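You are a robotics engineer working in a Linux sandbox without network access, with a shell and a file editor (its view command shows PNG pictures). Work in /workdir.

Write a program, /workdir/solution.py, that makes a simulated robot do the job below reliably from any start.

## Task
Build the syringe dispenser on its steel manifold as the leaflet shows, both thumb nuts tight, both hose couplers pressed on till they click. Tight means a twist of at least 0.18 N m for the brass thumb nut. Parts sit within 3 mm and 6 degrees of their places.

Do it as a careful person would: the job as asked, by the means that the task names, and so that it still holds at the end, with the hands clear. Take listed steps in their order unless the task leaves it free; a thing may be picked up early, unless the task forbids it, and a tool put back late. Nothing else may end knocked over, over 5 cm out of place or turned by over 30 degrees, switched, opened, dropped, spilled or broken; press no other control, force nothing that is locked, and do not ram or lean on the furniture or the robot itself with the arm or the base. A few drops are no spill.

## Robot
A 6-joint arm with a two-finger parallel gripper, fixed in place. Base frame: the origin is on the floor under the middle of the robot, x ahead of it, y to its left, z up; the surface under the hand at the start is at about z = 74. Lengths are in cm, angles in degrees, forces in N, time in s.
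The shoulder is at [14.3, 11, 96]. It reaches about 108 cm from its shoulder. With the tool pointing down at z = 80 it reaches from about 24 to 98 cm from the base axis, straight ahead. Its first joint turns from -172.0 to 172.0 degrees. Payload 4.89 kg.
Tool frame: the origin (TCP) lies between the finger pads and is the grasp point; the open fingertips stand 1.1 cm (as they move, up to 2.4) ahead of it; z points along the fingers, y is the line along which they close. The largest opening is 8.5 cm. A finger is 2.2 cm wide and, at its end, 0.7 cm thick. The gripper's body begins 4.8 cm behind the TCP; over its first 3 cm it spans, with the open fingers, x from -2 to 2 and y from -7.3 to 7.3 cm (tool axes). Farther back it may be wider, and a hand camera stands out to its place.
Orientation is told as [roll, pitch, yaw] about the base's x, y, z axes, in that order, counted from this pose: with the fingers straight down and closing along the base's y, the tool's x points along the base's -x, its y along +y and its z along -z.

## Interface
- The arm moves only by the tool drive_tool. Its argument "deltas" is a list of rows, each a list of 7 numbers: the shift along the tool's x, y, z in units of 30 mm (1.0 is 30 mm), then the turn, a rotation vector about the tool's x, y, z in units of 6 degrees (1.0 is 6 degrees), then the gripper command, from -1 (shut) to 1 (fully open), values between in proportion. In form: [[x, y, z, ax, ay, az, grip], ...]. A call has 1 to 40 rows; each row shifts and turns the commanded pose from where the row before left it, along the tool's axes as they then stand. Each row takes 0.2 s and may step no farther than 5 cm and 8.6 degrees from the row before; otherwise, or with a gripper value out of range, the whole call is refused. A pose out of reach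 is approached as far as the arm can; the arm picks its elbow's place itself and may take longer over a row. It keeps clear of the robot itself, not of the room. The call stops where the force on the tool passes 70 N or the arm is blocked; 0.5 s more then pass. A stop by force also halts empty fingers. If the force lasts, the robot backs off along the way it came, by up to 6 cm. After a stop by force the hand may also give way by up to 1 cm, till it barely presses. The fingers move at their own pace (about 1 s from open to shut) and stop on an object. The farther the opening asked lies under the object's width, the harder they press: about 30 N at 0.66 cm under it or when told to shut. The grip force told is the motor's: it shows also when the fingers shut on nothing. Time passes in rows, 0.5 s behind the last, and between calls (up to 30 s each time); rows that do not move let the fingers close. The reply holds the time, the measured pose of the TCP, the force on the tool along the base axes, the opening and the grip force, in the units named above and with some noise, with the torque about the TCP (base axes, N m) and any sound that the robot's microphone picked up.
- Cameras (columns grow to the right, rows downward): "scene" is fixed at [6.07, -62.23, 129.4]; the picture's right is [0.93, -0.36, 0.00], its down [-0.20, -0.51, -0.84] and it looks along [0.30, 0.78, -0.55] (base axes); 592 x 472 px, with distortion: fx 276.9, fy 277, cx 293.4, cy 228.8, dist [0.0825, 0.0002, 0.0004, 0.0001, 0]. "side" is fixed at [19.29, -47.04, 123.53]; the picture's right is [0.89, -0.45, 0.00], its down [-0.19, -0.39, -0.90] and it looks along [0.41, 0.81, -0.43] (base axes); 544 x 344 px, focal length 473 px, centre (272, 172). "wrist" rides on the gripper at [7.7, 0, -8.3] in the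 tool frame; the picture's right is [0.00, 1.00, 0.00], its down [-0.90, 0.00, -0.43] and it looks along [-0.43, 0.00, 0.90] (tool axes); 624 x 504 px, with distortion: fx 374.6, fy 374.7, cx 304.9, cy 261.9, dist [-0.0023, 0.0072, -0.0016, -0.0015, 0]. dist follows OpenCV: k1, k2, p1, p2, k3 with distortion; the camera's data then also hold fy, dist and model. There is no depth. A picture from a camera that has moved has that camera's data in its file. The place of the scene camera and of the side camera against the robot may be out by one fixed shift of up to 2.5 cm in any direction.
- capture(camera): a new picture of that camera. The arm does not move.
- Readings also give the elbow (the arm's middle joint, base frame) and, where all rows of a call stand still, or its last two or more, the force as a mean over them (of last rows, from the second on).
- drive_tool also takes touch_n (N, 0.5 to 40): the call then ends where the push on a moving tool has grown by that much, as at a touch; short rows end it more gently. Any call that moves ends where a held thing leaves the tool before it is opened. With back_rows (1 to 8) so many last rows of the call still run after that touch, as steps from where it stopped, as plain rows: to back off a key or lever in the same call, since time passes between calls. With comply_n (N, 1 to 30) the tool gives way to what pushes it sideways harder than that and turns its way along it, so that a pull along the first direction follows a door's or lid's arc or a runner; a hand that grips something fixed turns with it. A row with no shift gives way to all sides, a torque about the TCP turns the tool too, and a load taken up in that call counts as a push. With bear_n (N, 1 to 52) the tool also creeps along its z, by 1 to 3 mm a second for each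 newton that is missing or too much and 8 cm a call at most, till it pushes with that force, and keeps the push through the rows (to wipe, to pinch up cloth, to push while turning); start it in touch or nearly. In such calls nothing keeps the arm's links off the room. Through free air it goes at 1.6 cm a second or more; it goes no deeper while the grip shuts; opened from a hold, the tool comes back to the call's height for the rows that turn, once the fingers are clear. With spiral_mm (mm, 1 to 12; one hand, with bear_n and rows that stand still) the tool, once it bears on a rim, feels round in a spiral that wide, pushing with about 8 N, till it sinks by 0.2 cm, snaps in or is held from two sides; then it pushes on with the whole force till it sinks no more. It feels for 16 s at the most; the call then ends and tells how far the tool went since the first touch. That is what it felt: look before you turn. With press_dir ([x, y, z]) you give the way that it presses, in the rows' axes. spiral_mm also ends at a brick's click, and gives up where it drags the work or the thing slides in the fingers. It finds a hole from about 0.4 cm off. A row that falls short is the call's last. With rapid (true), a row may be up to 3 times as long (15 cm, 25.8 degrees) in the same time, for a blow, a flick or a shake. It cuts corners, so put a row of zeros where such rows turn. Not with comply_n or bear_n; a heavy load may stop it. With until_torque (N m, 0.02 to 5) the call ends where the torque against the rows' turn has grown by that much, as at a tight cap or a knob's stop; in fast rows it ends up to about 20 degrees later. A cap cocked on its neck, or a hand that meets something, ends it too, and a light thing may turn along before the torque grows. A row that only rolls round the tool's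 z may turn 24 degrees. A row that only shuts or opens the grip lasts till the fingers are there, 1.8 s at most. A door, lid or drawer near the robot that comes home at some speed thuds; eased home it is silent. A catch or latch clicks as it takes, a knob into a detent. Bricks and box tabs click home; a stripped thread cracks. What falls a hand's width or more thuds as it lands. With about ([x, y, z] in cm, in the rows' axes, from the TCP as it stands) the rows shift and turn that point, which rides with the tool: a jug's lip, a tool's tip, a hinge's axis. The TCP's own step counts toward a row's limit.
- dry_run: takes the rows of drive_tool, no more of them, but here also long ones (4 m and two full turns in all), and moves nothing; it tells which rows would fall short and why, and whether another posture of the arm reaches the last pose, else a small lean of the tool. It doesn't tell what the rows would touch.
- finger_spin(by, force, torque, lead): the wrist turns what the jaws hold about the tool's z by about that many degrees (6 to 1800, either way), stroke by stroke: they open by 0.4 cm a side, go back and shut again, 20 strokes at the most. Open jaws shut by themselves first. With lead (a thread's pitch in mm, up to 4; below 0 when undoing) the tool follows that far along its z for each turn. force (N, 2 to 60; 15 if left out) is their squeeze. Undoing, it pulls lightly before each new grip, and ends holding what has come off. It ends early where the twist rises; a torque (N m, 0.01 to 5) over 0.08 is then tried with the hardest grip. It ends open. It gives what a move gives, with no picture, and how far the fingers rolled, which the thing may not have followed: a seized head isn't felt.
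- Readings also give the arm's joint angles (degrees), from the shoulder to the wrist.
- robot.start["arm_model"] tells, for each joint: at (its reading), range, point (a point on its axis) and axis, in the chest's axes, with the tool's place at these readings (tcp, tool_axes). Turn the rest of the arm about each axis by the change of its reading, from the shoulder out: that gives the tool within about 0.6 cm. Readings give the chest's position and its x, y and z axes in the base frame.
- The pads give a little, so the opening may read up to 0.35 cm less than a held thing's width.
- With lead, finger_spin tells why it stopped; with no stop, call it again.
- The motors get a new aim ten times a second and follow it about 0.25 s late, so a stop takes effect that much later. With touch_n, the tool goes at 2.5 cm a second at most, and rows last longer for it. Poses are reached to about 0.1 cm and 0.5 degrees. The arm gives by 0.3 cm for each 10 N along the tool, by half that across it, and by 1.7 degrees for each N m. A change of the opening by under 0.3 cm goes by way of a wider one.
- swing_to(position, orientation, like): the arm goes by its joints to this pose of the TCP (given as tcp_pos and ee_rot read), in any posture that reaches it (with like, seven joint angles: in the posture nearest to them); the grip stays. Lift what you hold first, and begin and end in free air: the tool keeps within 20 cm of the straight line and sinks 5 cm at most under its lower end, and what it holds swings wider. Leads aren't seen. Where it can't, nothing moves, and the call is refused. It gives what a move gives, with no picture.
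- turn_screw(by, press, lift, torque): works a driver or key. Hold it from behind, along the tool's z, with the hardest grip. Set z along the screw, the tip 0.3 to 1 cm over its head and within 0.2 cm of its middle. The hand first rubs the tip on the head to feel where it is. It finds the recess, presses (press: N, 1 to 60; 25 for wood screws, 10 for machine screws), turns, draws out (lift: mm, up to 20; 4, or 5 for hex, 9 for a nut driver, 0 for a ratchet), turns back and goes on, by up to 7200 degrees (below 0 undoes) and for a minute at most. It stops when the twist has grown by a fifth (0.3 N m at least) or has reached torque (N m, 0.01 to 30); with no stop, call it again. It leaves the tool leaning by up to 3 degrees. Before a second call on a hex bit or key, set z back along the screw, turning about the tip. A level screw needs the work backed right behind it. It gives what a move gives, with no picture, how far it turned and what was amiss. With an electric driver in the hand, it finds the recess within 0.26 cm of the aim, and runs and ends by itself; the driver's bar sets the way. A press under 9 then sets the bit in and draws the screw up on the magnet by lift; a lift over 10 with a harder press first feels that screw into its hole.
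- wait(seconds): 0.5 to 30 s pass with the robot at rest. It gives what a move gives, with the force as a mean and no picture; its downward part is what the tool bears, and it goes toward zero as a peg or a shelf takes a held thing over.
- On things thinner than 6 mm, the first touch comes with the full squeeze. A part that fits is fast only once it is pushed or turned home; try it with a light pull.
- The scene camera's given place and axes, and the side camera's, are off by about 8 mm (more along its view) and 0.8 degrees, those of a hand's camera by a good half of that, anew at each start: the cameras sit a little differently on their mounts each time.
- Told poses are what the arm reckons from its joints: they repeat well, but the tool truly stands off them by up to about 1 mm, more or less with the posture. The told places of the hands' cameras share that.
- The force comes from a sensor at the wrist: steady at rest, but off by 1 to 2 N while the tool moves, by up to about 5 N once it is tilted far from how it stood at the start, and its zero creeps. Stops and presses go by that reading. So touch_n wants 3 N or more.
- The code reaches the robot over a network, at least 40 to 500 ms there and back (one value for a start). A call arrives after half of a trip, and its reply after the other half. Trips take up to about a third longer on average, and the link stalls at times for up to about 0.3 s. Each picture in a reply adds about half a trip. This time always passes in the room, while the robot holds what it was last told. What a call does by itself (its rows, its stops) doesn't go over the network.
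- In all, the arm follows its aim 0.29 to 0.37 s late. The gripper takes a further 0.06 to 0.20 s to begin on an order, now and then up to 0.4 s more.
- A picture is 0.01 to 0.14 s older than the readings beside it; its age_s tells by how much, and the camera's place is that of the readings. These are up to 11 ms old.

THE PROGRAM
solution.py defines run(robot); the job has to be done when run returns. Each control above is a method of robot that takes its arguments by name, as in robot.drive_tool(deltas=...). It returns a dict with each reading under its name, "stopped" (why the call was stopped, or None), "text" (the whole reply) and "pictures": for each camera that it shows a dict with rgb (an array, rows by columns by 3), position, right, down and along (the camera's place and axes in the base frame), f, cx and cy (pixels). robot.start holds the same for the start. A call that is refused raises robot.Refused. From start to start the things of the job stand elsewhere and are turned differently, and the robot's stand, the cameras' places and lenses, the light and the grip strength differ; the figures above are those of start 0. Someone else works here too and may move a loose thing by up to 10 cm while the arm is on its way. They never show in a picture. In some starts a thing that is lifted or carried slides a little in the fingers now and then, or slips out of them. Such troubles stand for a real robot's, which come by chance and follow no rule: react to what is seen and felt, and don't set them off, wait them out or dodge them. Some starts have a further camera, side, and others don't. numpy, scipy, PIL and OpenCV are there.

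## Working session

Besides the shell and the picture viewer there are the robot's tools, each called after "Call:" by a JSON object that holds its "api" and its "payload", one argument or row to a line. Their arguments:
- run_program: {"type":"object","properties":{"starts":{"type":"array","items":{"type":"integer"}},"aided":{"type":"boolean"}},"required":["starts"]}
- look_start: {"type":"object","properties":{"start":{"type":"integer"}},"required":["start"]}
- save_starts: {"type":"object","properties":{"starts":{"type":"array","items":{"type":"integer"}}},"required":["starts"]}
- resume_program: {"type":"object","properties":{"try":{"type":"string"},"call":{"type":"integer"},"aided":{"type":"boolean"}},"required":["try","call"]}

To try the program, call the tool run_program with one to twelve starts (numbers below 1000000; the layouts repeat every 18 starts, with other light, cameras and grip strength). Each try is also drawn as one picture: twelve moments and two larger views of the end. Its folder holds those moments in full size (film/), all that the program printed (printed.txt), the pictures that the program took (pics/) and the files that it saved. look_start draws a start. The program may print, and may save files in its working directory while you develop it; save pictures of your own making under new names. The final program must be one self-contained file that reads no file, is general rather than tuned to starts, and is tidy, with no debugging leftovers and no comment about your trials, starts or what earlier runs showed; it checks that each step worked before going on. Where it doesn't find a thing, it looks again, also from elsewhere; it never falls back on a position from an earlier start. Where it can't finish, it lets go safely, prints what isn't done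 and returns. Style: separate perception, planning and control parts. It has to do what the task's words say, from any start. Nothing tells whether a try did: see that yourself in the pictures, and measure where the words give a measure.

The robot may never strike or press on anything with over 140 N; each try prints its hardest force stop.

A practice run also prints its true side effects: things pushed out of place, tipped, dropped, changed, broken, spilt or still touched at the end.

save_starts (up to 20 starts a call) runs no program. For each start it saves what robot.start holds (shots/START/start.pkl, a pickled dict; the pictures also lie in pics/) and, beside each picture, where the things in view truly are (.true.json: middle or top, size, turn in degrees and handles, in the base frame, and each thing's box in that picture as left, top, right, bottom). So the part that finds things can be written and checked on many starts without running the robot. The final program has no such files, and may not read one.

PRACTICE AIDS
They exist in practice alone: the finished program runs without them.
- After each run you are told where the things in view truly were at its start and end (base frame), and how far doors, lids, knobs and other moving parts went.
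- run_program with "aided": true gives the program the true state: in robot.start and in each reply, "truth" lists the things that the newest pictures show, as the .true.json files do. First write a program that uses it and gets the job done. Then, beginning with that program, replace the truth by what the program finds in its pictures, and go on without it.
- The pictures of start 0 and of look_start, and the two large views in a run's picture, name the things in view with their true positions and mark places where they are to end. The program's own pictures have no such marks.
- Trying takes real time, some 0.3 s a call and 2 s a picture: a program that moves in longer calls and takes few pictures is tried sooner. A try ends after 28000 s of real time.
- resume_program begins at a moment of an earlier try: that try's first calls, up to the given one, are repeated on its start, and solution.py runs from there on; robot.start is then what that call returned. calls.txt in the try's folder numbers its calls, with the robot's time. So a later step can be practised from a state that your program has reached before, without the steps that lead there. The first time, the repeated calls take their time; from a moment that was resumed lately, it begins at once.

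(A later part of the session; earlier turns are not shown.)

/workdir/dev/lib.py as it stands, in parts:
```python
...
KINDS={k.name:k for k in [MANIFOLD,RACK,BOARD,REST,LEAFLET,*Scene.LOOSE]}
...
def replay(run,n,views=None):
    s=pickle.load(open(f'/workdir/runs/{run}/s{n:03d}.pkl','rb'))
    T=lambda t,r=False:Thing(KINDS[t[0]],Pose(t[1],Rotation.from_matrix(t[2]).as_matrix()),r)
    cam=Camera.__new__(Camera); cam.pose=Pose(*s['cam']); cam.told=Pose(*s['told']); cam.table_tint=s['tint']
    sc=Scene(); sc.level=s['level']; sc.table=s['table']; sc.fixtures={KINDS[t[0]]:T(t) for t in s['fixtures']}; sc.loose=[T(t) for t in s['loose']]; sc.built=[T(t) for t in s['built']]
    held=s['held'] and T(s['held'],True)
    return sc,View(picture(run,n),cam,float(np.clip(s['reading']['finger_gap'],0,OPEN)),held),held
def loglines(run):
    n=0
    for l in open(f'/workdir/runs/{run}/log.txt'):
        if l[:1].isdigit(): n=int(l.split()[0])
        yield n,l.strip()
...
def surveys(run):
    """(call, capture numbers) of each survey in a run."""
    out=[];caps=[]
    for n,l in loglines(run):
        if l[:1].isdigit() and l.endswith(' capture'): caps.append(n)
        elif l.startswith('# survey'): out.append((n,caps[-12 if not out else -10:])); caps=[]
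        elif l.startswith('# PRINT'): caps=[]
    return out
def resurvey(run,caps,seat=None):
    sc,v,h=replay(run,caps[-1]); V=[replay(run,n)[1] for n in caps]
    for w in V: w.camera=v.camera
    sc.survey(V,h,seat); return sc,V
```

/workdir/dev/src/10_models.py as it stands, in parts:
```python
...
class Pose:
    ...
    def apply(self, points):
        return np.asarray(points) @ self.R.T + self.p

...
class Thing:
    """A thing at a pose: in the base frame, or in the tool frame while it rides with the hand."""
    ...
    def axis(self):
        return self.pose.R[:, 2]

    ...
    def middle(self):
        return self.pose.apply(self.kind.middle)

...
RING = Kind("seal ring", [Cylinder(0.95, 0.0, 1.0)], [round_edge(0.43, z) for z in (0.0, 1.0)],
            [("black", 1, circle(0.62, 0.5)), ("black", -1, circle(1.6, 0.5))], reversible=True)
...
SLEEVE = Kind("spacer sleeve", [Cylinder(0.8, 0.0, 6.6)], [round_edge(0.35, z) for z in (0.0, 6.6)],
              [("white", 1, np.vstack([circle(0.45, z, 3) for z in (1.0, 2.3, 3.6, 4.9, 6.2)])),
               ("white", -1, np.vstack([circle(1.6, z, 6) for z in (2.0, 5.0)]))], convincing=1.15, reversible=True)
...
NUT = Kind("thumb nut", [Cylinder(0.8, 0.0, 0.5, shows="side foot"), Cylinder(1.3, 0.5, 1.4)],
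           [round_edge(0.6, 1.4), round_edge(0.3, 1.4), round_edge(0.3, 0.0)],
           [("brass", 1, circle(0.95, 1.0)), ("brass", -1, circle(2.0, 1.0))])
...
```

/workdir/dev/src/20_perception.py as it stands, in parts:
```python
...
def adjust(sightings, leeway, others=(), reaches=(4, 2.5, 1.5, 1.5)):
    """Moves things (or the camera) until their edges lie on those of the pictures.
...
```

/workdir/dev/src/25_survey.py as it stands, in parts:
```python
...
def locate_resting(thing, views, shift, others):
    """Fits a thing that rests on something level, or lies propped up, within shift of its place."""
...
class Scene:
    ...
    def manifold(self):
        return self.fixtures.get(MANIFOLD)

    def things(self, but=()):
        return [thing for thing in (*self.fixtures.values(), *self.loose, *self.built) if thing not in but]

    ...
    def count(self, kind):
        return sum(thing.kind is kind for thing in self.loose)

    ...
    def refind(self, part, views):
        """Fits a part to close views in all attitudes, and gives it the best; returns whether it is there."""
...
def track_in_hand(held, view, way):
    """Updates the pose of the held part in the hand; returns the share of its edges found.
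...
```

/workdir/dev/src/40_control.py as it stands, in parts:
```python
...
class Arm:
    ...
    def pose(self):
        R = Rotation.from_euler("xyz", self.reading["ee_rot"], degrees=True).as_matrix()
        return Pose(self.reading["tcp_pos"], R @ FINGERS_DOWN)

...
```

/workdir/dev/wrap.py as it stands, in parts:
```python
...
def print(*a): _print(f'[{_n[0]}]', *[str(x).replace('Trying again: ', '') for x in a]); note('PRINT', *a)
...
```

```bash
cd /workdir && cat dev/wrap.py dev/lib.py dev/t_plan.py dev/t_sur.py dev/build.py dev/ed.py dev/lg.py; ls; ls tries 2>/dev/null | tail -30
```

```text
# ---------------- development wrapper ----------------
import pickle, traceback, time
np.set_printoptions(precision=2, suppress=True, linewidth=200)
_log = open('log.txt', 'a'); _n = [0]; _R = [None]
def note(*a): _log.write('   # ' + ' '.join(str(x) for x in a) + '\n'); _log.flush()
_print = print
def print(*a): _print(f'[{_n[0]}]', *[str(x).replace('Trying again: ', '') for x in a]); note('PRINT', *a)
class _Spy:
    def __init__(s, r): s.r = r; s.start = r.start; s.Refused = r.Refused
    def __getattr__(s, name):
        def call(**k):
            try: rep = getattr(s.r, name)(**k)
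            except s.r.Refused as e: note('REFUSED', name, e); raise
            _n[0] += 1
            if name == 'capture': _log.write(f'{_n[0]} capture\n'); _truth(rep, None); return rep
            d = k.get('deltas'); o = {a: b for a, b in k.items() if a not in ('deltas', 'press_dir')}
            what = f"{len(d)}r {np.sum(d, 0)[:3] * 3} g{(d[-1][6] + 1) * 4.25:.1f}" if d else name
            known = ('clock', 'tcp_pos', 'ee_rot', 'force', 'moment', 'finger_gap', 'grasp_force', 'joint', 'elbow', 'chest')
            extra = ' | '.join(l for l in rep['text'].split('\n') if not l.startswith(known))
            _log.write(f"{_n[0]} {what} {o or ''} t{rep.get('clock')} p{rep.get('tcp_pos')} e{rep.get('ee_rot')} F{rep.get('force')} M{rep.get('moment')} g{rep.get('finger_gap')}/{rep.get('grasp_force')} {extra}\n"); _log.flush()
            _truth(rep, rep)
            return rep
        return call
_seen = {}; _last = [None]; _T = [[]]
def _truth(rep, reading):
    T = rep.get('truth')
    if not T or not _R[0]: return
    T = T['things'] if isinstance(T, dict) else T; _T[0] = T; a = _R[0].arm; r = reading or a.reading; mine = None
    tool = Pose(r['tcp_pos'], Rotation.from_euler('xyz', r['ee_rot'], degrees=True).as_matrix() @ FINGERS_DOWN)
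    if a.held:
        c = [t for t in T if t['name'].split()[-1] == a.held.kind.name.split()[-1]]
        t = min(c, key=lambda t: np.linalg.norm(t['centre'] - tool.p)) if c else None
        if t and np.linalg.norm(t['centre'] - tool.p) < 7:
            mine = t; now = tool.local(t['centre'])
            if _last[0] is None or np.linalg.norm(now - _last[0]) > 0.16 or not reading:
                note('TRUE in hand', now, 'err', now - a.held.middle, 'tilt', t['tilt'], 'tool', round(angle_between(tool.R[:, 2], -Z))); _last[0] = now
    else: _last[0] = None
    for t in T:
        old = _seen.setdefault(t['name'], [])
        if t is not mine and not any(np.linalg.norm(np.subtract(t['centre'], o)) < 0.45 for o in old):
            old.append(t['centre'])
            if _R[0].scene.loose and not any(np.linalg.norm(x.middle - t['centre']) < 0.6 for x in _R[0].scene.things()) and np.linalg.norm(t['centre'] - tool.p) > 6: note('TRUE new', t['name'], t['centre'], 'tilt', t['tilt'])
def _built(r, s, seat):
    m = s.scene.manifold.pose
    c = [t for t in _T[0] if t['name'].split()[-1] == seat.kind.name.split()[-1]]
    want = m.apply(np.add(seat.place, seat.kind.middle))
    if c: t = min(c, key=lambda t: np.linalg.norm(t['centre'] - want)); note('TRUE seat', t['name'], t['centre'] - want, 'tilt', t['tilt'])
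def _draw(view, things, others, name):
    im = cv2.resize(view.rgb[..., ::-1].copy(), None, fx=2, fy=2, interpolation=cv2.INTER_CUBIC)
    for t in things:
        for q in Outline(view, t, others).pixels * 2 + .5: cv2.circle(im, (int(round(q[0])), int(round(q[1]))), 1, (0, 255, 255) if t.riding else (0, 255, 0), -1)
    cv2.imwrite(f'v{name}.jpg', im, [1, 90])
def _state(job):
    f = lambda t: (t.kind.name, t.pose.p, t.pose.R)
    a, sc = job.arm, job.scene
    return dict(cam=(a.camera.pose.p, a.camera.pose.R), told=(a.camera.told.p, a.camera.told.R), tint=a.camera.table_tint, level=sc.level, table=sc.table,
                fixtures=[f(t) for t in sc.fixtures.values()], loose=[f(t) for t in sc.loose], built=[f(t) for t in sc.built], held=a.held and f(a.held), grip=a.grip, reading={k: v for k, v in a.reading.items() if k != 'pictures'})
_pending = []
def _flush():
    while _pending:
        v, n = _pending.pop(); T = _R[0].scene.things()
        if _R[0].scene.loose or _R[0].scene.built: _draw(v, T + v.riders[1:], T, f'{n:03d}')
def _hook(owner, name, after=None, before=None):
    f = getattr(owner, name) if not isinstance(owner, dict) else owner[name]
    def g(*a, **k):
        if before: before(*a, **k)
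        r = f(*a, **k)
        if after: after(r, *a, **k)
        return r
    if isinstance(owner, dict): owner[name] = g
    else: setattr(owner, name, g)
def _tilt(h): return round(float(np.degrees(np.arctan2(h.axis[0], -h.axis[2]))), 1)
_hook(Arm, 'look', before=lambda s: _R[0] and pickle.dump(_state(_R[0]), open(f's{_n[0] + 1:03d}.pkl', 'wb')), after=lambda r, s: _pending.append((r, _n[0])) if r.tool.p[2] < 104 else None)
_hook(Arm, 'follow', before=lambda *a, **k: _flush())
_hook(globals(), 'track_in_hand', before=lambda h, v, *a, **k: note('in hand was', h.pose.p, _tilt(h)), after=lambda r, h, v, *a, **k: note('in hand now', h.pose.p, _tilt(h), 'merit', np.round(r, 2)))
_hook(Scene, 'refit_manifold', after=lambda r, s, *a: note('manifold', round(r, 2), s.manifold.pose.p, round(np.degrees(np.arctan2(*s.manifold.pose.R[1::-1, 0])), 2)))
_hook(Scene, 'survey', after=lambda r, s, *a, **k: note('survey', {k.name.split()[-1]: s.count(k) for k in s.LOOSE}, [k.name for k in s.fixtures], [(t.kind.name, t.middle) for t in s.loose if not is_upright(t)]))
_hook(globals(), 'calibrate_on_manifold', after=lambda r, c, v, m: note('calib', round(r, 2), c.pose.p, m.pose.p))
_hook(Job, 'come_over', before=lambda s, p, *a: note('PICK', p.kind.name, p.pose.p, p.axis))
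_hook(Job, 'pick', before=lambda s, p, st: note('GRASP lean', round(angle_between(st.tool.R[:, 2], -Z)), 'gap', st.gap, 'room', round(st.room, 2)))
_hook(Job, 'examine', before=lambda s, p: note('EXAMINE'), after=lambda r, s, p: note('examined', p.middle, p.axis))
_hook(Job, 'mount', before=lambda s, seat: note('MOUNT', seat.kind.name, seat.place))
_hook(Job, 'fit', before=lambda s, seat: pickle.dump(_state(s), open(f'fit{_n[0]:03d}.pkl', 'wb')))
_hook(Scene, 'sight_seat', after=lambda r, s, seat, v: seat.kind in (PLUNGER, BAR) and note('guide', r.p - s.seat_pose(seat).p))
_hook(globals(), 'is_seen', after=lambda r, t, sh, vs, o: r or note('unseen', t.kind.name, round(sh, 2), round(merit(t, vs, o), 2)))
_hook(Planner, 'placing', after=lambda r, *a, **k: note('placing room', r and round(r.room, 2)))
_hook(Job, 'put_down', before=lambda s: note('PUT DOWN'))
_hook(Scene, 'has_strangers', after=lambda r, s, v, p, *a: note('part at', p, 'strangers', r))
_hook(Job, '__init__', after=lambda r, s, robot: _R.__setitem__(0, s))
_hook(Job, 'book', after=lambda r, s, seat, part: _built(r, s, seat))
_run = run
def run(robot):
    try: _run(_Spy(robot))
    except Exception: note(traceback.format_exc()); _print(traceback.format_exc()[-200:])
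    _flush(); note('cpu', time.process_time())
import build,pickle,glob,time,sys,os
for _f in sorted(glob.glob(build.here+'/src/*.py')): exec(compile(open(_f).read(),_f,'exec'))
np.set_printoptions(precision=2,suppress=True,linewidth=170)
cv2.setNumThreads(1)
RUNS=sorted(glob.glob('/workdir/runs/00[89]_*'))
def tool_of(l): return Pose(l['tcp_pos'],Rotation.from_euler('xyz',l['ee_rot'],degrees=True).as_matrix()@FINGERS_DOWN)
def load(run,names):
    cam=None;V={}
    for n in names:
        d=pickle.load(open(f'{run}/{n}.pkl','rb')); c=d['pictures']['wrist']
        cam=cam or Camera(c,tool_of(d['last'])); V[n]=View(c,cam,d['last']['finger_gap'])
    cam.table_tint=table_tint(list(V.values())[:4])
    return cam,V
def truth(run): return pickle.load(open(run+'/truth.pkl','rb'))
def yaw_of(t): return np.degrees(np.arctan2(t.pose.R[1,0],t.pose.R[0,0]))
def draw(view,things,others=(),crop=None,size=(400,323),pad=10):
    uv=np.vstack([Outline(view,t,others).pixels for t in things]+[np.zeros((0,2))])
    im=view.rgb[...,::-1].astype('u1'); lo=np.zeros(2,int)
    if crop and len(uv):
        lo=(uv.min(0)-pad).clip(0).astype(int); hi=(uv.max(0)+pad).astype(int); im=im[lo[1]:hi[1],lo[0]:hi[0]]
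    k=min(size[0]/im.shape[1],size[1]/im.shape[0]); im=cv2.resize(im,None,fx=k,fy=k,interpolation=cv2.INTER_CUBIC)
    for q in (uv-lo+.5)*k-.5: cv2.circle(im,(int(round(q[0])),int(round(q[1]))),1 if k>1.2 else 0,(0,255,0),-1)
    im=im[:size[1],:size[0]]
    return cv2.copyMakeBorder(im,0,size[1]-im.shape[0],0,size[0]-im.shape[1],0)
def sheet(f,tiles,c):
    tiles=list(tiles)
    while len(tiles)%c: tiles.append(0*tiles[0])
    cv2.imwrite(f,np.vstack([np.hstack(tiles[i:i+c]) for i in range(0,len(tiles),c)]))
def load_cal(run,names):
    cam,V=load(run,names); c=pickle.load(open('/workdir/dev/cal.pkl','rb'))[run]; cam.pose=Pose(c[0],c[1]); return cam,V,Thing(MANIFOLD,Pose(c[2],c[3]))
def true_things(run):
    K={'seal ring':RING,'amber barrel':BARREL,'plunger':PLUNGER,'clamp plate':PLATE,'drive bar':BAR,'spacer sleeve':SLEEVE,'brass thumb nut':NUT}
    out=[]
    for t in truth(run):
        k=K.get(t['name'])
        if k and not t['tilt']: out.append(Thing(k,Pose([*t['centre'][:2],t['foot_top_z'][0]-.08],turn(Z*t['yaw']))))
    return out
KINDS={k.name:k for k in [MANIFOLD,RACK,BOARD,REST,LEAFLET,*Scene.LOOSE]}
def saved_scene(tag): return [Thing(KINDS[n],Pose(p,R)) for n,p,R in pickle.load(open(f'/tmp/scene_{tag}.pkl','rb')) if n!='table']
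def run_of(tag): return [r for r in RUNS if r.endswith(f'start{tag}')][0]
ALL='o0 o1 o2 o3 c0 c1 c2 c3 s0 s1 s2 s3 s4 s5 s6 s7'.split()
import json
def picture(run,n):
    f=f'/workdir/runs/{run}/pics/{n:03d}_wrist'; c=json.load(open(f+'.json')); c['rgb']=cv2.imread(f+'.png')[...,::-1]; return c
def replay(run,n,views=None):
    s=pickle.load(open(f'/workdir/runs/{run}/s{n:03d}.pkl','rb'))
    T=lambda t,r=False:Thing(KINDS[t[0]],Pose(t[1],Rotation.from_matrix(t[2]).as_matrix()),r)
    cam=Camera.__new__(Camera); cam.pose=Pose(*s['cam']); cam.told=Pose(*s['told']); cam.table_tint=s['tint']
    sc=Scene(); sc.level=s['level']; sc.table=s['table']; sc.fixtures={KINDS[t[0]]:T(t) for t in s['fixtures']}; sc.loose=[T(t) for t in s['loose']]; sc.built=[T(t) for t in s['built']]
    held=s['held'] and T(s['held'],True)
    return sc,View(picture(run,n),cam,float(np.clip(s['reading']['finger_gap'],0,OPEN)),held),held
def loglines(run):
    n=0
    for l in open(f'/workdir/runs/{run}/log.txt'):
        if l[:1].isdigit(): n=int(l.split()[0])
        yield n,l.strip()
def note(*a): pass
@functools.lru_cache(None)
def _pics(run):
    caps=[n for n,l in loglines(run) if l.endswith(' capture') and l[:1].isdigit()]
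    files=sorted(glob.glob(f'/workdir/runs/{run}/pics/*_wrist.png'),key=lambda f:int(os.path.basename(f).split('_')[0]))
    return dict(zip(caps,files[len(files)-len(caps):]))
def picture(run,n):
    f=_pics(run)[n][:-4]; c=json.load(open(f+'.json')); c['rgb']=cv2.imread(f+'.png')[...,::-1]; return c
def surveys(run):
    """(call, capture numbers) of each survey in a run."""
    out=[];caps=[]
    for n,l in loglines(run):
        if l[:1].isdigit() and l.endswith(' capture'): caps.append(n)
        elif l.startswith('# survey'): out.append((n,caps[-12 if not out else -10:])); caps=[]
        elif l.startswith('# PRINT'): caps=[]
    return out
def resurvey(run,caps,seat=None):
    sc,v,h=replay(run,caps[-1]); V=[replay(run,n)[1] for n in caps]
    for w in V: w.camera=v.camera
    sc.survey(V,h,seat); return sc,V
from lib import *
st=pickle.load(open('/workdir/shots/0/start.pkl','rb')); L=Linkage(st)
print(len(hand_spheres(3.0)), L.solve(tool_of(st)), L.solve(pointing_down((57.69,19.9,94.02),-99.8)))
for tag in '0 1 2 5 201 202 204 205 206 207 208 209 210 211 212 214'.split():
    t0=time.time(); sc=Scene(); T=saved_scene(tag); sc.table=pickle.load(open(f'/tmp/scene_{tag}.pkl','rb'))[-1][1]
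    sc.fixtures={t.kind:t for t in T if t.kind not in sc.LOOSE}; sc.loose=[t for t in T if t.kind in sc.LOOSE]
    P=Planner(sc,L); now=pointing_down((60,0,100)); s=''
    for t in list(sc.loose):
        g=P.grasp(t,now)
        lean=g and np.linalg.norm(lean_and_heading(g.tool)[0])
        if g is None or g.room<.6 or not is_upright(t) or lean>1:
            s+=f' {t.kind.name.split()[-1]}{"" if is_upright(t) else "(L)"}:'+('None' if g is None else f'{g.room:.2f}/{g.gap-GRIPS[t.kind][0]:.1f}/{lean:.0f}')
        if g:
            held=Thing(t.kind,squared(g.tool.inverse()@t.pose,t.kind),True); sc.loose=[x for x in sc.loose if x is not t]
            if lean>12 or not is_upright(t):
                d=P.putting_down(held,g.tool); s+='>None' if d is None else '>%s%s'%(d.tool.p[:2].round(),'' if P.route(g.tool,L.solve(g.tool),d.tool,3,held) else 'NOROUTE')
            if not P.route(g.tool,L.solve(g.tool),pointing_down(sc.manifold.pose.p+18*Z,40),3,held): s+=f' NOROUTE {t.kind.name} {t.middle}'
            sc.loose.append(t)
    print(tag,s,'%.0fs'%(time.time()-t0))
from lib import *
import multiprocessing as mp
names='o0 o1 o2 o3 c0 c1 c2 c3 s0 s1 s2 s3 s4 s5 s6 s7'.split()
def one(run):
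    out=[];t0=time.time()
    cam,V=load(run,names); O=[V[f'o{i}'] for i in range(4)]
    calibrate_on_fingers(cam,O)
    sc=Scene(); log={}
    rank=sc.rank
    def spy(c,*a,**k):
        r=rank(c,*a,**k)
        if r: log.setdefault(r[0][1].kind.name,[]).append(r)
        return r
    sc.rank=spy
    ok=sc.get_bearings(O)
    if not ok: return run+' NO MANIFOLD '+str(log),np.zeros((323,400,3),'u1')
    calibrate_on_manifold(cam,[V[f'c{i}'] for i in range(4)],sc.manifold)
    t1=time.time(); sc.survey([V[n] for n in names if n[0]!='c' or n=='c0'])
    s=run[-5:]+' %.0f+%.0fs '%(t1-t0,time.time()-t1)
    for k,rs in log.items():
        s+=' '+k.split()[-1][:4]+':'+'/'.join(','.join(('%d' if t in sc.things() else '(%d)')%(w*100) for w,t in r if w>.85 and min(np.linalg.norm(t.middle-x.middle) for x in sc.things())>2 or t in sc.things()) for r in rs)
    err=[f'hi-reject {t.kind.name} {t.pose.p} {t.axis} {w:.2f}' for rs in log.values() for r in rs for w,t in r if w>t.kind.convincing and t.kind in sc.LOOSE and min(np.linalg.norm(t.middle-x.middle) for x in sc.things())>2]
    for t in truth(run):
        c=np.array(t['centre']); n=t['name'].split()[-1]
        cand=[x for x in sc.things() if x.kind.name.split()[-1]==n]
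        d=min([(np.linalg.norm(x.middle-c),i) for i,x in enumerate(cand)]+[(99,0)])
        if d[0]>.35: err.append(f"{n}@{c} {cand[d[1]].middle-c if cand else ''} tilt{t['tilt']}")
    miss=[k.name for k,n in sc.LOOSE.items() if sc.count(k)!=n]
    s+=f'\n    ERR {err} MISSING {miss}' if err or miss else ''
    pickle.dump([(t.kind.name,t.pose.p,t.pose.R) for t in sc.things()]+[('table',sc.table,0)],open(f'/tmp/scene_{run[-3:].strip("rt")}.pkl','wb'))
    return s,draw(V['s6'],sc.things(),sc.things())
if __name__=='__main__':
    runs=[r for r in RUNS if len(sys.argv)<2 or any(r.endswith('start'+a) for a in sys.argv[1:])]
    R=mp.Pool(2).map(one,runs)
    for s,_ in R: print(s)
    sheet('/tmp/a.png',[r[1] for r in R],4)
"""python3 dev/build.py [dev-wrapper files...]: concatenates dev/src into solution.py"""
import glob,sys,os
here=os.path.dirname(os.path.abspath(__file__))
def source(): return '\n\n\n'.join(open(f).read().strip('\n') for f in sorted(glob.glob(here+'/src/*.py'))).replace('import Rotation\n\n\n','import Rotation\n\n\n')+'\n'
if __name__=='__main__':
    s=source()+''.join('\n\n'+open(f).read() for f in sys.argv[1:])
    open(here+'/../solution.py','w').write(s); print(len(s.splitlines()),'lines')
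def sub(f,a,b):
    f='/workdir/dev/src/'+f if f[0].isdigit() else '/workdir/dev/'+f
    s=open(f).read(); assert s.count(a)==1,(f,a,s.count(a)); open(f,'w').write(s.replace(a,b))
def span(f,a,b,new):
    f='/workdir/dev/src/'+f if f[0].isdigit() else '/workdir/dev/'+f
    s=open(f).read(); assert s.count(a)==1,(f,a,s.count(a)); i=s.index(a); j=s.index(b,i) if b else len(s); open(f,'w').write(s[:i]+new+s[j:])
import sys,re
# lg.py run from to [pattern]: compact log
run,a,b=sys.argv[1],int(sys.argv[2]),int(sys.argv[3]); n=0
import glob
f=glob.glob(f'/workdir/runs/{run}/log.txt')[0]
for l in open(f):
    m=re.match(r'(\d+) ',l)
    if m: n=int(m.group(1))
    if not a<=n<=b or l.endswith(' capture\n'): continue
    l=l.replace('; the commanded pose now lies on the row\'s line, as far along as the tool got','').replace('the force on the tool changed by as much as was asked','TOUCH').replace('stopped in row','row').replace('the tool went since the first touch','went')
    l=re.sub(r' t[\d.]+ p',' p',l); l=re.sub(r'mean force: \[[^\]]*\]( \| )?','',l); l=l.replace(', ',' ').replace("'",'').replace('touch_n: ','t').replace('  ',' ').replace('  ',' ')
    if '-m' not in sys.argv: l=re.sub(r' M\[[^\]]*\]','',l)
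    pat=[x for x in sys.argv[4:] if x!='-m']
    if pat and not re.search(pat[0],l): continue
    print((f'{n}' if not m else '')+l.rstrip()[:260])
dev
log.txt
pics
runs
shots
solution.py
start0
```

```bash
cd /workdir && ls runs | tail -30; du -sh runs; df -h /workdir | tail -1; ls /tmp/scene_* | head -20; time python3 dev/t_plan.py
```

```text
009_start206
009_start207
009_start208
009_start209
009_start210
009_start211
009_start212
009_start214
010_start3
011_start3
012_start10
012_start11
012_start15
012_start17
012_start3
012_start6
013_start17
014_start17
015_start0
015_start1
015_start12
015_start13
015_start14
015_start16
015_start2
015_start4
015_start5
015_start7
015_start8
015_start9
2.0G	runs
/dev/vda        252G  3.5G   78G   5% /
/tmp/scene_0.pkl
/tmp/scene_1.pkl
/tmp/scene_2.pkl
/tmp/scene_201.pkl
/tmp/scene_202.pkl
/tmp/scene_204.pkl
/tmp/scene_205.pkl
/tmp/scene_206.pkl
/tmp/scene_207.pkl
/tmp/scene_208.pkl
/tmp/scene_209.pkl
/tmp/scene_210.pkl
/tmp/scene_211.pkl
/tmp/scene_212.pkl
/tmp/scene_214.pkl
/tmp/scene_5.pkl
724 [-37.18 -11.12 107.46  96.44  90.09 -37.17] [  7.05  12.99 106.3  119.28  89.99 106.86]
0  barrel(L):0.90/1.4/47>[51. 59.] barrel:3.00/1.4/20>[55. 63.] ring:3.00/1.4/20>[53. 65.] 3s
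1  2s
2  barrel(L):0.45/0.7/47>[62. 48.] barrel:2.44/1.4/20>[62. 50.] 3s
5  barrel(L):2.10/1.4/0>[47. 28.] 3s
201  2s
202  nut:2.19/1.4/10 3s
204  3s
205  sleeve:2.71/1.4/10 barrel:1.77/1.4/10 barrel:1.42/1.4/30>[65. 53.] nut:1.59/1.4/20>[64. 54.] ring:1.26/1.4/10 4s
206  sleeve:2.71/1.4/10 ring:1.05/1.4/30>[69. 38.] 3s
207  barrel:3.00/1.4/20>[63. 43.] barrel(L):2.39/1.4/0>[63. 41.] ring:1.09/1.4/30>[62. 43.] 4s
208  sleeve:2.72/1.4/10 barrel:1.03/1.4/10 barrel:2.03/1.4/30>[71. 43.] 4s
209  3s
210  barrel:3.00/1.4/10 3s
211  barrel:2.72/1.4/10 3s
212  barrel(L):1.62/1.4/0>[53. 22.] barrel(L):1.59/1.4/0>[57. 60.] 3s
214  barrel:1.44/1.4/10 barrel:3.00/1.4/30>[64. 46.] barrel:1.22/1.4/10 ring:3.00/1.4/10 4s
real	0m47.751s
user	0m47.058s
sys	0m0.824s
```

```bash
cd /workdir && python3 dev/lg.py 015_start4 120 400 'PRINT|PICK|survey|PUT|TRUE new' | cut -c1-220 | head -40; echo; python3 dev/lg.py 015_start8 380 600 'PRINT|PICK|survey|PUT|TRUE new' | cut -c1-220 | head -40
```

```text
140 # survey {plate: 1 bar: 1 sleeve: 2 barrel: 4 nut: 2 coupler: 0 ring: 3 plunger: 4} [leaflet manifold peg board rest plunger rack] []
140 # PICK seal ring [77.07 14.48 73.89] [0. 0. 1.]
148 # PRINT Trying again: the fingers did not close on the seal ring.
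169 # survey {plate: 1 bar: 1 sleeve: 2 barrel: 4 nut: 2 coupler: 0 ring: 3 plunger: 4} [leaflet manifold peg board rest plunger rack] []
169 # PICK seal ring [77.06 14.49 73.89] [0. 0. 1.]
177 # PRINT Trying again: the fingers did not close on the seal ring.
198 # survey {plate: 1 bar: 1 sleeve: 2 barrel: 4 nut: 2 coupler: 0 ring: 3 plunger: 4} [leaflet manifold peg board rest plunger rack] [(seal ring array([76.83 14.4 74.84]))]
198 # PICK seal ring [49.62 36.21 73.89] [0. 0. 1.]
220 # PICK seal ring [59.83 55.09 73.89] [0. 0. 1.]
242 # PICK seal ring [77.18 14.76 74.85] [-0.7 -0.72 -0.02]
254 # PUT DOWN
260 # PICK seal ring [79.07 14.78 74.94] [-0.42 -0.91 0. ]
272 # PUT DOWN
278 # PICK seal ring [78.91 14.8 74.94] [-0.42 -0.91 -0. ]
290 # PUT DOWN
296 # PICK seal ring [78.83 14.75 74.94] [-0.42 -0.91 -0. ]
308 # PUT DOWN
314 # PICK seal ring [78.82 14.69 74.94] [-0.42 -0.91 0. ]
326 # PUT DOWN
332 # PICK seal ring [78.79 14.7 74.94] [-0.42 -0.91 -0. ]
344 # PUT DOWN
350 # PRINT Trying again: no seal ring could be got at.
371 # survey {plate: 1 bar: 1 sleeve: 2 barrel: 4 nut: 2 coupler: 0 ring: 1 plunger: 4} [leaflet manifold peg board rest plunger rack] []
371 # PICK seal ring [78.65 14.42 73.89] [0. 0. 1.]
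379 # PRINT Trying again: the seal ring is not where it was.
400 # survey {plate: 1 bar: 1 sleeve: 2 barrel: 4 nut: 2 coupler: 0 ring: 1 plunger: 4} [leaflet manifold peg board rest plunger rack] [(seal ring array([78.63 14.32 74.82]))]
400 # PICK seal ring [78.15 14.19 74.8 ] [0.96 0.27 0.04]

394 # PICK thumb nut [88.24 43.21 73.93] [0. 0. 1.]
401 # PRINT Trying again: the fingers did not close on the thumb nut.
422 # survey {plate: 0 bar: 1 sleeve: 0 barrel: 0 nut: 1 coupler: 0 ring: 0 plunger: 4} [leaflet manifold peg board rest plunger rack] []
422 # PICK thumb nut [88.2 42.95 73.93] [0. 0. 1.]
429 # PRINT Trying again: the fingers did not close on the thumb nut.
450 # survey {plate: 0 bar: 1 sleeve: 0 barrel: 0 nut: 1 coupler: 0 ring: 0 plunger: 4} [leaflet manifold peg board rest plunger rack] []
450 # PICK thumb nut [88.21 42.78 73.93] [0. 0. 1.]
457 # PRINT Trying again: the fingers did not close on the thumb nut.
478 # survey {plate: 0 bar: 1 sleeve: 0 barrel: 0 nut: 1 coupler: 0 ring: 0 plunger: 4} [leaflet manifold peg board rest plunger rack] []
478 # PICK thumb nut [88.2 42.5 73.93] [0. 0. 1.]
485 # PRINT Trying again: the fingers did not close on the thumb nut.
506 # survey {plate: 0 bar: 1 sleeve: 0 barrel: 0 nut: 1 coupler: 0 ring: 0 plunger: 4} [leaflet manifold peg board rest plunger rack] []
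506 # PICK thumb nut [88.17 42.52 73.93] [0. 0. 1.]
513 # PRINT Trying again: the fingers did not close on the thumb nut.
534 # survey {plate: 0 bar: 1 sleeve: 0 barrel: 0 nut: 1 coupler: 0 ring: 0 plunger: 4} [leaflet manifold peg board rest plunger rack] []
534 # PICK thumb nut [88.21 42.48 73.93] [0. 0. 1.]
541 # PRINT Trying again: the fingers did not close on the thumb nut.
562 # survey {plate: 0 bar: 1 sleeve: 0 barrel: 0 nut: 1 coupler: 0 ring: 0 plunger: 4} [leaflet manifold peg board rest plunger rack] []
562 # PICK thumb nut [88.14 42.15 73.93] [0. 0. 1.]
569 # PRINT Trying again: the fingers did not close on the thumb nut.
569 # PRINT Stopped: the thumb nut could not be put on. Not done: thumb nuts plungers drive bar.
```

```bash
cd /workdir && cat > dev/t_ref.py <<'E'
from lib import *
import lib, resource
lib.note=lambda *a: print('     ',*a)
for run,kind,sv in (('015_start4',RING,(1,2,3,4)),('015_start8',NUT,(-3,-2,-1))):
    S=surveys(run)
    for i in sv:
        if i>=len(S): continue
        n,caps=S[i]; t0=time.time()
        sc,V=resurvey(run,caps)
        print(run,n,'%.0fs'%(time.time()-t0),{k.name.split()[-1]:sc.count(k) for k in sc.LOOSE},[(t.middle.round(1).tolist(),t.axis.round(2).tolist()) for t in sc.loose if t.kind is kind])
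        want={'015_start4':(77.5,14.5),'015_start8':(88.2,42.8)}[run]
        c=[t for t in sc.loose if t.kind is kind and np.hypot(*(t.middle[:2]-want))<3]
        if c:
            t0=time.time(); r=sc.refind(c[0],V[:2]); print('   refind',r,c[0].middle,c[0].axis,'%.1fs'%(time.time()-t0))
print(resource.getrusage(0).ru_maxrss/1e3,'MB')
E
cd dev && python3 t_ref.py
```

```text
015_start4 140 8s {'plate': 1, 'bar': 1, 'sleeve': 2, 'barrel': 4, 'nut': 2, 'coupler': 0, 'ring': 3, 'plunger': 4} [([49.6, 36.2, 74.4], [0.0, 0.0, 1.0]), ([59.8, 55.1, 74.4], [0.0, 0.0, 1.0]), ([77.1, 14.5, 74.4], [0.0, 0.0, 1.0])]
      refind [(np.float32(2.08), [0.6, 0.8, -0.0]), (np.float32(2.08), [0.7, 0.7, -0.0]), (np.float32(2.07), [0.7, 0.8, -0.0]), (np.float32(2.07), [0.7, 0.7, 0.0])] [(np.float32(1.38), 1), (np.float32(1.38), 1)]
   refind True [76.89 14.29 74.82] [ 0.63  0.77 -0.  ] 0.8s
015_start4 169 10s {'plate': 1, 'bar': 1, 'sleeve': 2, 'barrel': 4, 'nut': 2, 'coupler': 0, 'ring': 3, 'plunger': 4} [([59.8, 55.1, 74.4], [0.0, 0.0, 1.0]), ([49.6, 36.2, 74.4], [0.0, 0.0, 1.0]), ([77.1, 14.5, 74.4], [0.0, 0.0, 1.0])]
      refind [(np.float32(2.06), [0.7, 0.8, 0.0]), (np.float32(2.05), [0.6, 0.8, 0.0]), (np.float32(2.05), [0.7, 0.7, 0.0]), (np.float32(1.99), [0.7, 0.7, 0.0])] [(np.float32(1.39), 1), (np.float32(1.36), 1)]
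   refind True [76.84 14.3  74.64] [0.66 0.75 0.01] 0.9s
015_start4 198 9s {'plate': 1, 'bar': 1, 'sleeve': 2, 'barrel': 4, 'nut': 2, 'coupler': 0, 'ring': 3, 'plunger': 4} [([59.8, 55.1, 74.4], [0.0, 0.0, 1.0]), ([49.6, 36.2, 74.4], [0.0, 0.0, 1.0]), ([77.0, 14.6, 74.4], [0.0, 0.0, 1.0])]
      refind [(np.float32(1.99), [0.7, 0.8, 0.0]), (np.float32(1.99), [0.6, 0.8, 0.0]), (np.float32(1.92), [0.7, 0.7, 0.0]), (np.float32(1.9), [0.6, 0.8, 0.0])] [(np.float32(1.31), 1), (np.float32(1.29), 1)]
   refind True [76.83 14.41 74.62] [0.66 0.76 0.01] 0.9s
015_start4 371 10s {'plate': 1, 'bar': 1, 'sleeve': 2, 'barrel': 4, 'nut': 2, 'coupler': 0, 'ring': 1, 'plunger': 4} [([78.7, 14.4, 74.4], [0.0, 0.0, 1.0])]
      refind [(np.float32(1.86), [0.4, 0.9, 0.0]), (np.float32(1.84), [0.4, 0.9, -0.0]), (np.float32(1.84), [0.4, 0.9, 0.0]), (np.float32(1.83), [0.5, 0.9, -0.0])] [(np.float32(1.26), 1), (np.float32(1.26), 1)]
   refind True [78.56 14.21 74.71] [0.39 0.92 0.  ] 0.8s
015_start8 506 6s {'plate': 0, 'bar': 1, 'sleeve': 0, 'barrel': 0, 'nut': 1, 'coupler': 0, 'ring': 0, 'plunger': 4} [([88.2, 42.3, 74.6], [0.0, 0.0, 1.0])]
      refind [(np.float32(2.0), [0.1, -1.0, -0.0]), (np.float32(2.0), [-0.0, -1.0, 0.0]), (np.float32(1.98), [0.0, -1.0, -0.0]), (np.float32(1.97), [0.0, -1.0, -0.0])] [(np.float32(1.39), -1), (np.float32(1.35), 1), (np.float32(1.34), 1)]
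   refind True [88.23 42.63 75.  ] [ 0.06 -1.   -0.01] 1.6s
015_start8 534 6s {'plate': 0, 'bar': 1, 'sleeve': 0, 'barrel': 0, 'nut': 1, 'coupler': 0, 'ring': 0, 'plunger': 4} [([88.3, 42.4, 74.6], [0.0, 0.0, 1.0])]
      refind [(np.float32(2.05), [0.0, -1.0, -0.0]), (np.float32(2.04), [0.0, -1.0, -0.0]), (np.float32(2.04), [0.0, -1.0, -0.0]), (np.float32(2.03), [-0.0, -1.0, 0.0])] [(np.float32(1.42), 1), (np.float32(1.41), -1), (np.float32(1.37), 1)]
   refind True [88.25 42.61 75.  ] [ 0.03 -1.   -0.01] 1.6s
015_start8 562 7s {'plate': 0, 'bar': 1, 'sleeve': 0, 'barrel': 0, 'nut': 1, 'coupler': 0, 'ring': 0, 'plunger': 4} [([88.2, 42.2, 74.6], [0.0, 0.0, 1.0])]
      refind [(np.float32(2.07), [0.0, -1.0, 0.0]), (np.float32(2.05), [0.0, -1.0, 0.0]), (np.float32(2.03), [0.1, -1.0, -0.0]), (np.float32(2.0), [0.1, -1.0, 0.0])] [(np.float32(1.39), -1), (np.float32(1.37), 1), (np.float32(1.36), 1)]
   refind True [88.23 42.46 75.04] [ 0.04 -1.    0.  ] 1.6s
311.796 MB
```

```bash
cd /workdir/dev && cat > t_shares.py <<'E'
from lib import *
import lib, multiprocessing as mp
def one(run):
    out={}
    L=list(loglines(run)); 
    for i,(n,l) in enumerate(L):
        if l.startswith('# PICK'):
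            name=l[7:].split(' [')[0]; p=np.array(l.split('[')[1].split(']')[0].split(),float)
            if '[0. 0. 1.]' not in l: continue
            caps=[m for m,k in L[i:i+12] if k.endswith(' capture')]
            if not caps: continue
            sc,v,h=replay(run,caps[0])
            c=[t for t in sc.loose if t.kind.name==name]
            if not c or h: continue
            part=min(c,key=lambda t:np.linalg.norm(t.pose.p-p))
            o=sc.things([part]); s=locate_resting(part,[v],0.8,o)
            out.setdefault(('look',name),[]).append((round(s,2),run[4:],caps[0]))
        elif l.startswith('# in hand was'):
            m=[m for m,k in L[max(0,i-4):i] if k.endswith(' capture')]
            if not m: continue
            sc,v,h=replay(run,m[-1])
            if h and h.kind in (NUT,RING,SLEEVE):
                p0=h.pose.p.copy(); s=track_in_hand(h,v,v.tool.R[2]); out.setdefault(('hand',h.kind.name),[]).append((round(s,2),run[4:],m[-1],round(np.linalg.norm(h.pose.p-p0),2)))
        elif l.startswith('# MOUNT'):
            name=l[8:].split(' (')[0]; place=eval('('+l.split(' (')[1])
        elif l.startswith('# confirm'):
            m=[m for m,k in L[max(0,i-4):i] if k.endswith(' capture')]
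            if not m: continue
            sc,v,h=replay(run,m[-1]); k=KINDS[name]
            if k in (NUT,RING,SLEEVE) and name in l and not any(t.kind is k and np.linalg.norm(t.pose.p-sc.manifold.pose.apply(place))<.3 for t in sc.built):
                part=Thing(k,sc.manifold.pose@Pose(place)); s=adjust([(v,part)],{part:(.05,.05,.15,0,0,0)},sc.things())
                out.setdefault(('confirm',name),[]).append((round(s,2),run[4:],m[-1]))
    return out
if __name__=='__main__':
    R=mp.Pool(2).map(one,[f'015_start{s}' for s in (0,1,2,5,9,12,13,14,16)])
    A={}
    for o in R:
        for k,v in o.items(): A.setdefault(k,[]).extend(v)
    for k in sorted(A):
        v=sorted(A[k]); print(k,len(v),'median',v[len(v)//2][0],'low',[tuple(float(x) if not isinstance(x,(str,int)) else x for x in e) for e in v[:6]], 'maxmove' if k[0]=='hand' else '', sorted(float(e[3]) for e in v)[-4:] if k[0]=='hand' else '')
E
time python3 t_shares.py
```

```text
('confirm', 'seal ring') 36 median 0.83 low [(0.699999988079071, 'start0', 192), (0.7200000286102295, 'start9', 207), (0.7300000190734863, 'start13', 113), (0.7400000095367432, 'start13', 185), (0.7599999904632568, 'start0', 134), (0.7799999713897705, 'start5', 136)]  
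('confirm', 'spacer sleeve') 18 median 0.85 low [(0.6700000166893005, 'start0', 330), (0.7799999713897705, 'start2', 344), (0.800000011920929, 'start0', 350), (0.800000011920929, 'start14', 529), (0.800000011920929, 'start16', 339), (0.8199999928474426, 'start1', 331)]  
('confirm', 'thumb nut') 17 median 0.8 low [(0.7699999809265137, 'start2', 408), (0.7699999809265137, 'start5', 462), (0.7699999809265137, 'start9', 489), (0.7799999713897705, 'start1', 375), (0.7799999713897705, 'start16', 410), (0.7900000214576721, 'start0', 419)]  
('hand', 'seal ring') 112 median 0.61 low [(0.38999998569488525, 'start12', 183, 0.16), (0.4000000059604645, 'start13', 197, 0.01), (0.4399999976158142, 'start2', 173, 0.0), (0.4399999976158142, 'start2', 195, 0.0), (0.44999998807907104, 'start9', 197, 0.01), (0.4699999988079071, 'start0', 122, 0.01)] maxmove [0.03, 0.16, 0.16, 0.17]
('hand', 'spacer sleeve') 36 median 0.72 low [(0.5699999928474426, 'start9', 383, 0.0), (0.6100000143051147, 'start13', 324, 0.01), (0.6100000143051147, 'start5', 363, 0.01), (0.6299999952316284, 'start5', 383, 0.19), (0.6399999856948853, 'start2', 330, 0.01), (0.6399999856948853, 'start9', 386, 0.01)] maxmove [0.02, 0.02, 0.02, 0.19]
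('hand', 'thumb nut') 35 median 0.59 low [(0.5299999713897705, 'start16', 370, 0.0), (0.5299999713897705, 'start5', 420, 0.0), (0.5400000214576721, 'start2', 415, 0.01), (0.5400000214576721, 'start9', 475, 0.02), (0.550000011920929, 'start13', 386, 0.01), (0.5600000023841858, 'start0', 401, 0.0)] maxmove [0.01, 0.02, 0.02, 0.25]
('look', 'barrel') 33 median 0.8 low [(0.5600000023841858, 'start16', 266), (0.6800000071525574, 'start0', 236), (0.6899999976158142, 'start0', 194), (0.7099999785423279, 'start2', 251), (0.7200000286102295, 'start13', 231), (0.7300000190734863, 'start5', 255)]  
('look', 'blue coupler') 9 median 0.9 low [(0.8799999952316284, 'start2', 35), (0.8799999952316284, 'start5', 35), (0.8999999761581421, 'start13', 35), (0.8999999761581421, 'start14', 35), (0.8999999761581421, 'start16', 35), (0.9100000262260437, 'start0', 35)]  
('look', 'clamp plate') 9 median 0.92 low [(0.8899999856948853, 'start1', 333), (0.8999999761581421, 'start14', 551), (0.9100000262260437, 'start2', 366), (0.9200000166893005, 'start16', 341), (0.9200000166893005, 'start9', 419), (0.9399999976158142, 'start12', 319)]  
('look', 'drive bar') 8 median 0.97 low [(0.9200000166893005, 'start9', 579), (0.9399999976158142, 'start1', 491), (0.949999988079071, 'start0', 509), (0.949999988079071, 'start5', 552), (0.9700000286102295, 'start12', 477), (0.9700000286102295, 'start14', 737)]  
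('look', 'plunger') 33 median 0.79 low [(0.6899999976158142, 'start0', 443), (0.7099999785423279, 'start0', 465), (0.7099999785423279, 'start9', 491), (0.7200000286102295, 'start9', 513), (0.7300000190734863, 'start0', 421), (0.7300000190734863, 'start14', 715)]  
('look', 'red coupler') 9 median 0.9 low [(0.8600000143051147, 'start0', 64), (0.8799999952316284, 'start5', 61), (0.8999999761581421, 'start1', 64), (0.8999999761581421, 'start12', 64), (0.8999999761581421, 'start14', 63), (0.8999999761581421, 'start9', 64)]  
('look', 'seal ring') 43 median 0.85 low [(0.7900000214576721, 'start13', 187), (0.800000011920929, 'start0', 136), (0.800000011920929, 'start2', 121), (0.800000011920929, 'start5', 116), (0.8100000023841858, 'start14', 157), (0.8100000023841858, 'start5', 138)]  
('look', 'spacer sleeve') 18 median 0.98 low [(0.9599999785423279, 'start0', 332), (0.9599999785423279, 'start9', 378), (0.9700000286102295, 'start13', 316), (0.9800000190734863, 'start0', 312), (0.9800000190734863, 'start1', 293), (0.9800000190734863, 'start1', 313)]  
('look', 'thumb nut') 18 median 0.92 low [(0.5199999809265137, 'start9', 441), (0.6399999856948853, 'start5', 415), (0.7400000095367432, 'start1', 377), (0.8299999833106995, 'start14', 571), (0.8700000047683716, 'start12', 340), (0.8700000047683716, 'start13', 381)]  
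real	0m30.570s
user	0m50.611s
sys	0m2.847s
```

```bash
cd /workdir/runs && for r in 014_start17 015_start0 015_start14 012_start3; do ls -l --time-style=full-iso $r/s0*.pkl $r/log.txt | awk '{print $7,$9}' | sed -n '1p;2p;$p'; tail -1 $r/log.txt; ls $r | grep -v -E '^(s|v|fit)[0-9]' | tr '\n' ' '; echo; done; cd ../dev; for s in 0 1 2 4 5 8 9 12 13 14 16; do python3 lg.py 015_start$s 0 2000 'left the tool' | cut -c1-200; done
```

```text
calls.txt film film.png printed.txt solution.py 
15:51:44.293007065 015_start0/log.txt
15:12:36.772115169 015_start0/s003.pkl
15:21:48.994822600 015_start0/s097.pkl
   # cpu 59.55442489
calls.txt film film.png log.txt pics printed.txt solution.py 
16:03:38.263918857 015_start14/log.txt
15:12:38.388265895 015_start14/s003.pkl
15:21:58.606823005 015_start14/s099.pkl
   # cpu 91.589021613
calls.txt film film.png log.txt pics printed.txt solution.py 
13:06:30.078480157 012_start3/log.txt
12:37:35.587019607 012_start3/s003.pkl
12:40:13.832568443 012_start3/s098.pkl
   # cpu 62.892321591
calls.txt film film.png log.txt pics printed.txt solution.py 
417 16r [-45.04 1.78 -12.55] g0.0 p[59.05 41.62 91.39] e[0.3 -0.1 -61.5] F[0.8 -2.4 0.9] g0.0/29.5 heard: thud thud | row 10: the held thing left the tool; the commanded pose is now the measured one
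119 9r [ 13.32 5.23 -12.67] g0.0 p[72.92 11.77 91.09] e[0.0 0.0 56.5] F[-0.9 -1.2 1.4] g0.0/23.7 heard: thud | row 9: the held thing left the tool; the commanded pose is now the measured one
211 9r [ 14.71 -3.47 -12.69] g0.0 p[65.58 11.0 94.05] e[0.2 -0.1 -59.4] F[-0.5 0.6 1.8] g0.0/29.4 row 8: the held thing left the tool; the commanded pose is now the measured one
348 9r [ 12.8 -10.22 -12.65] g0.0 p[73.1 29.58 91.46] e[0.0 0.1 0.2] F[-0.8 -0.5 2.2] g0.0/23.6 row 8: the held thing left the tool; the commanded pose is now the measured onels: cannot access '014_start17/s0*.pkl': No such file or directory
ls: cannot access '014_start17/log.txt': No such file or directory
tail: cannot open '014_start17/log.txt' for reading: No such file or directory
```

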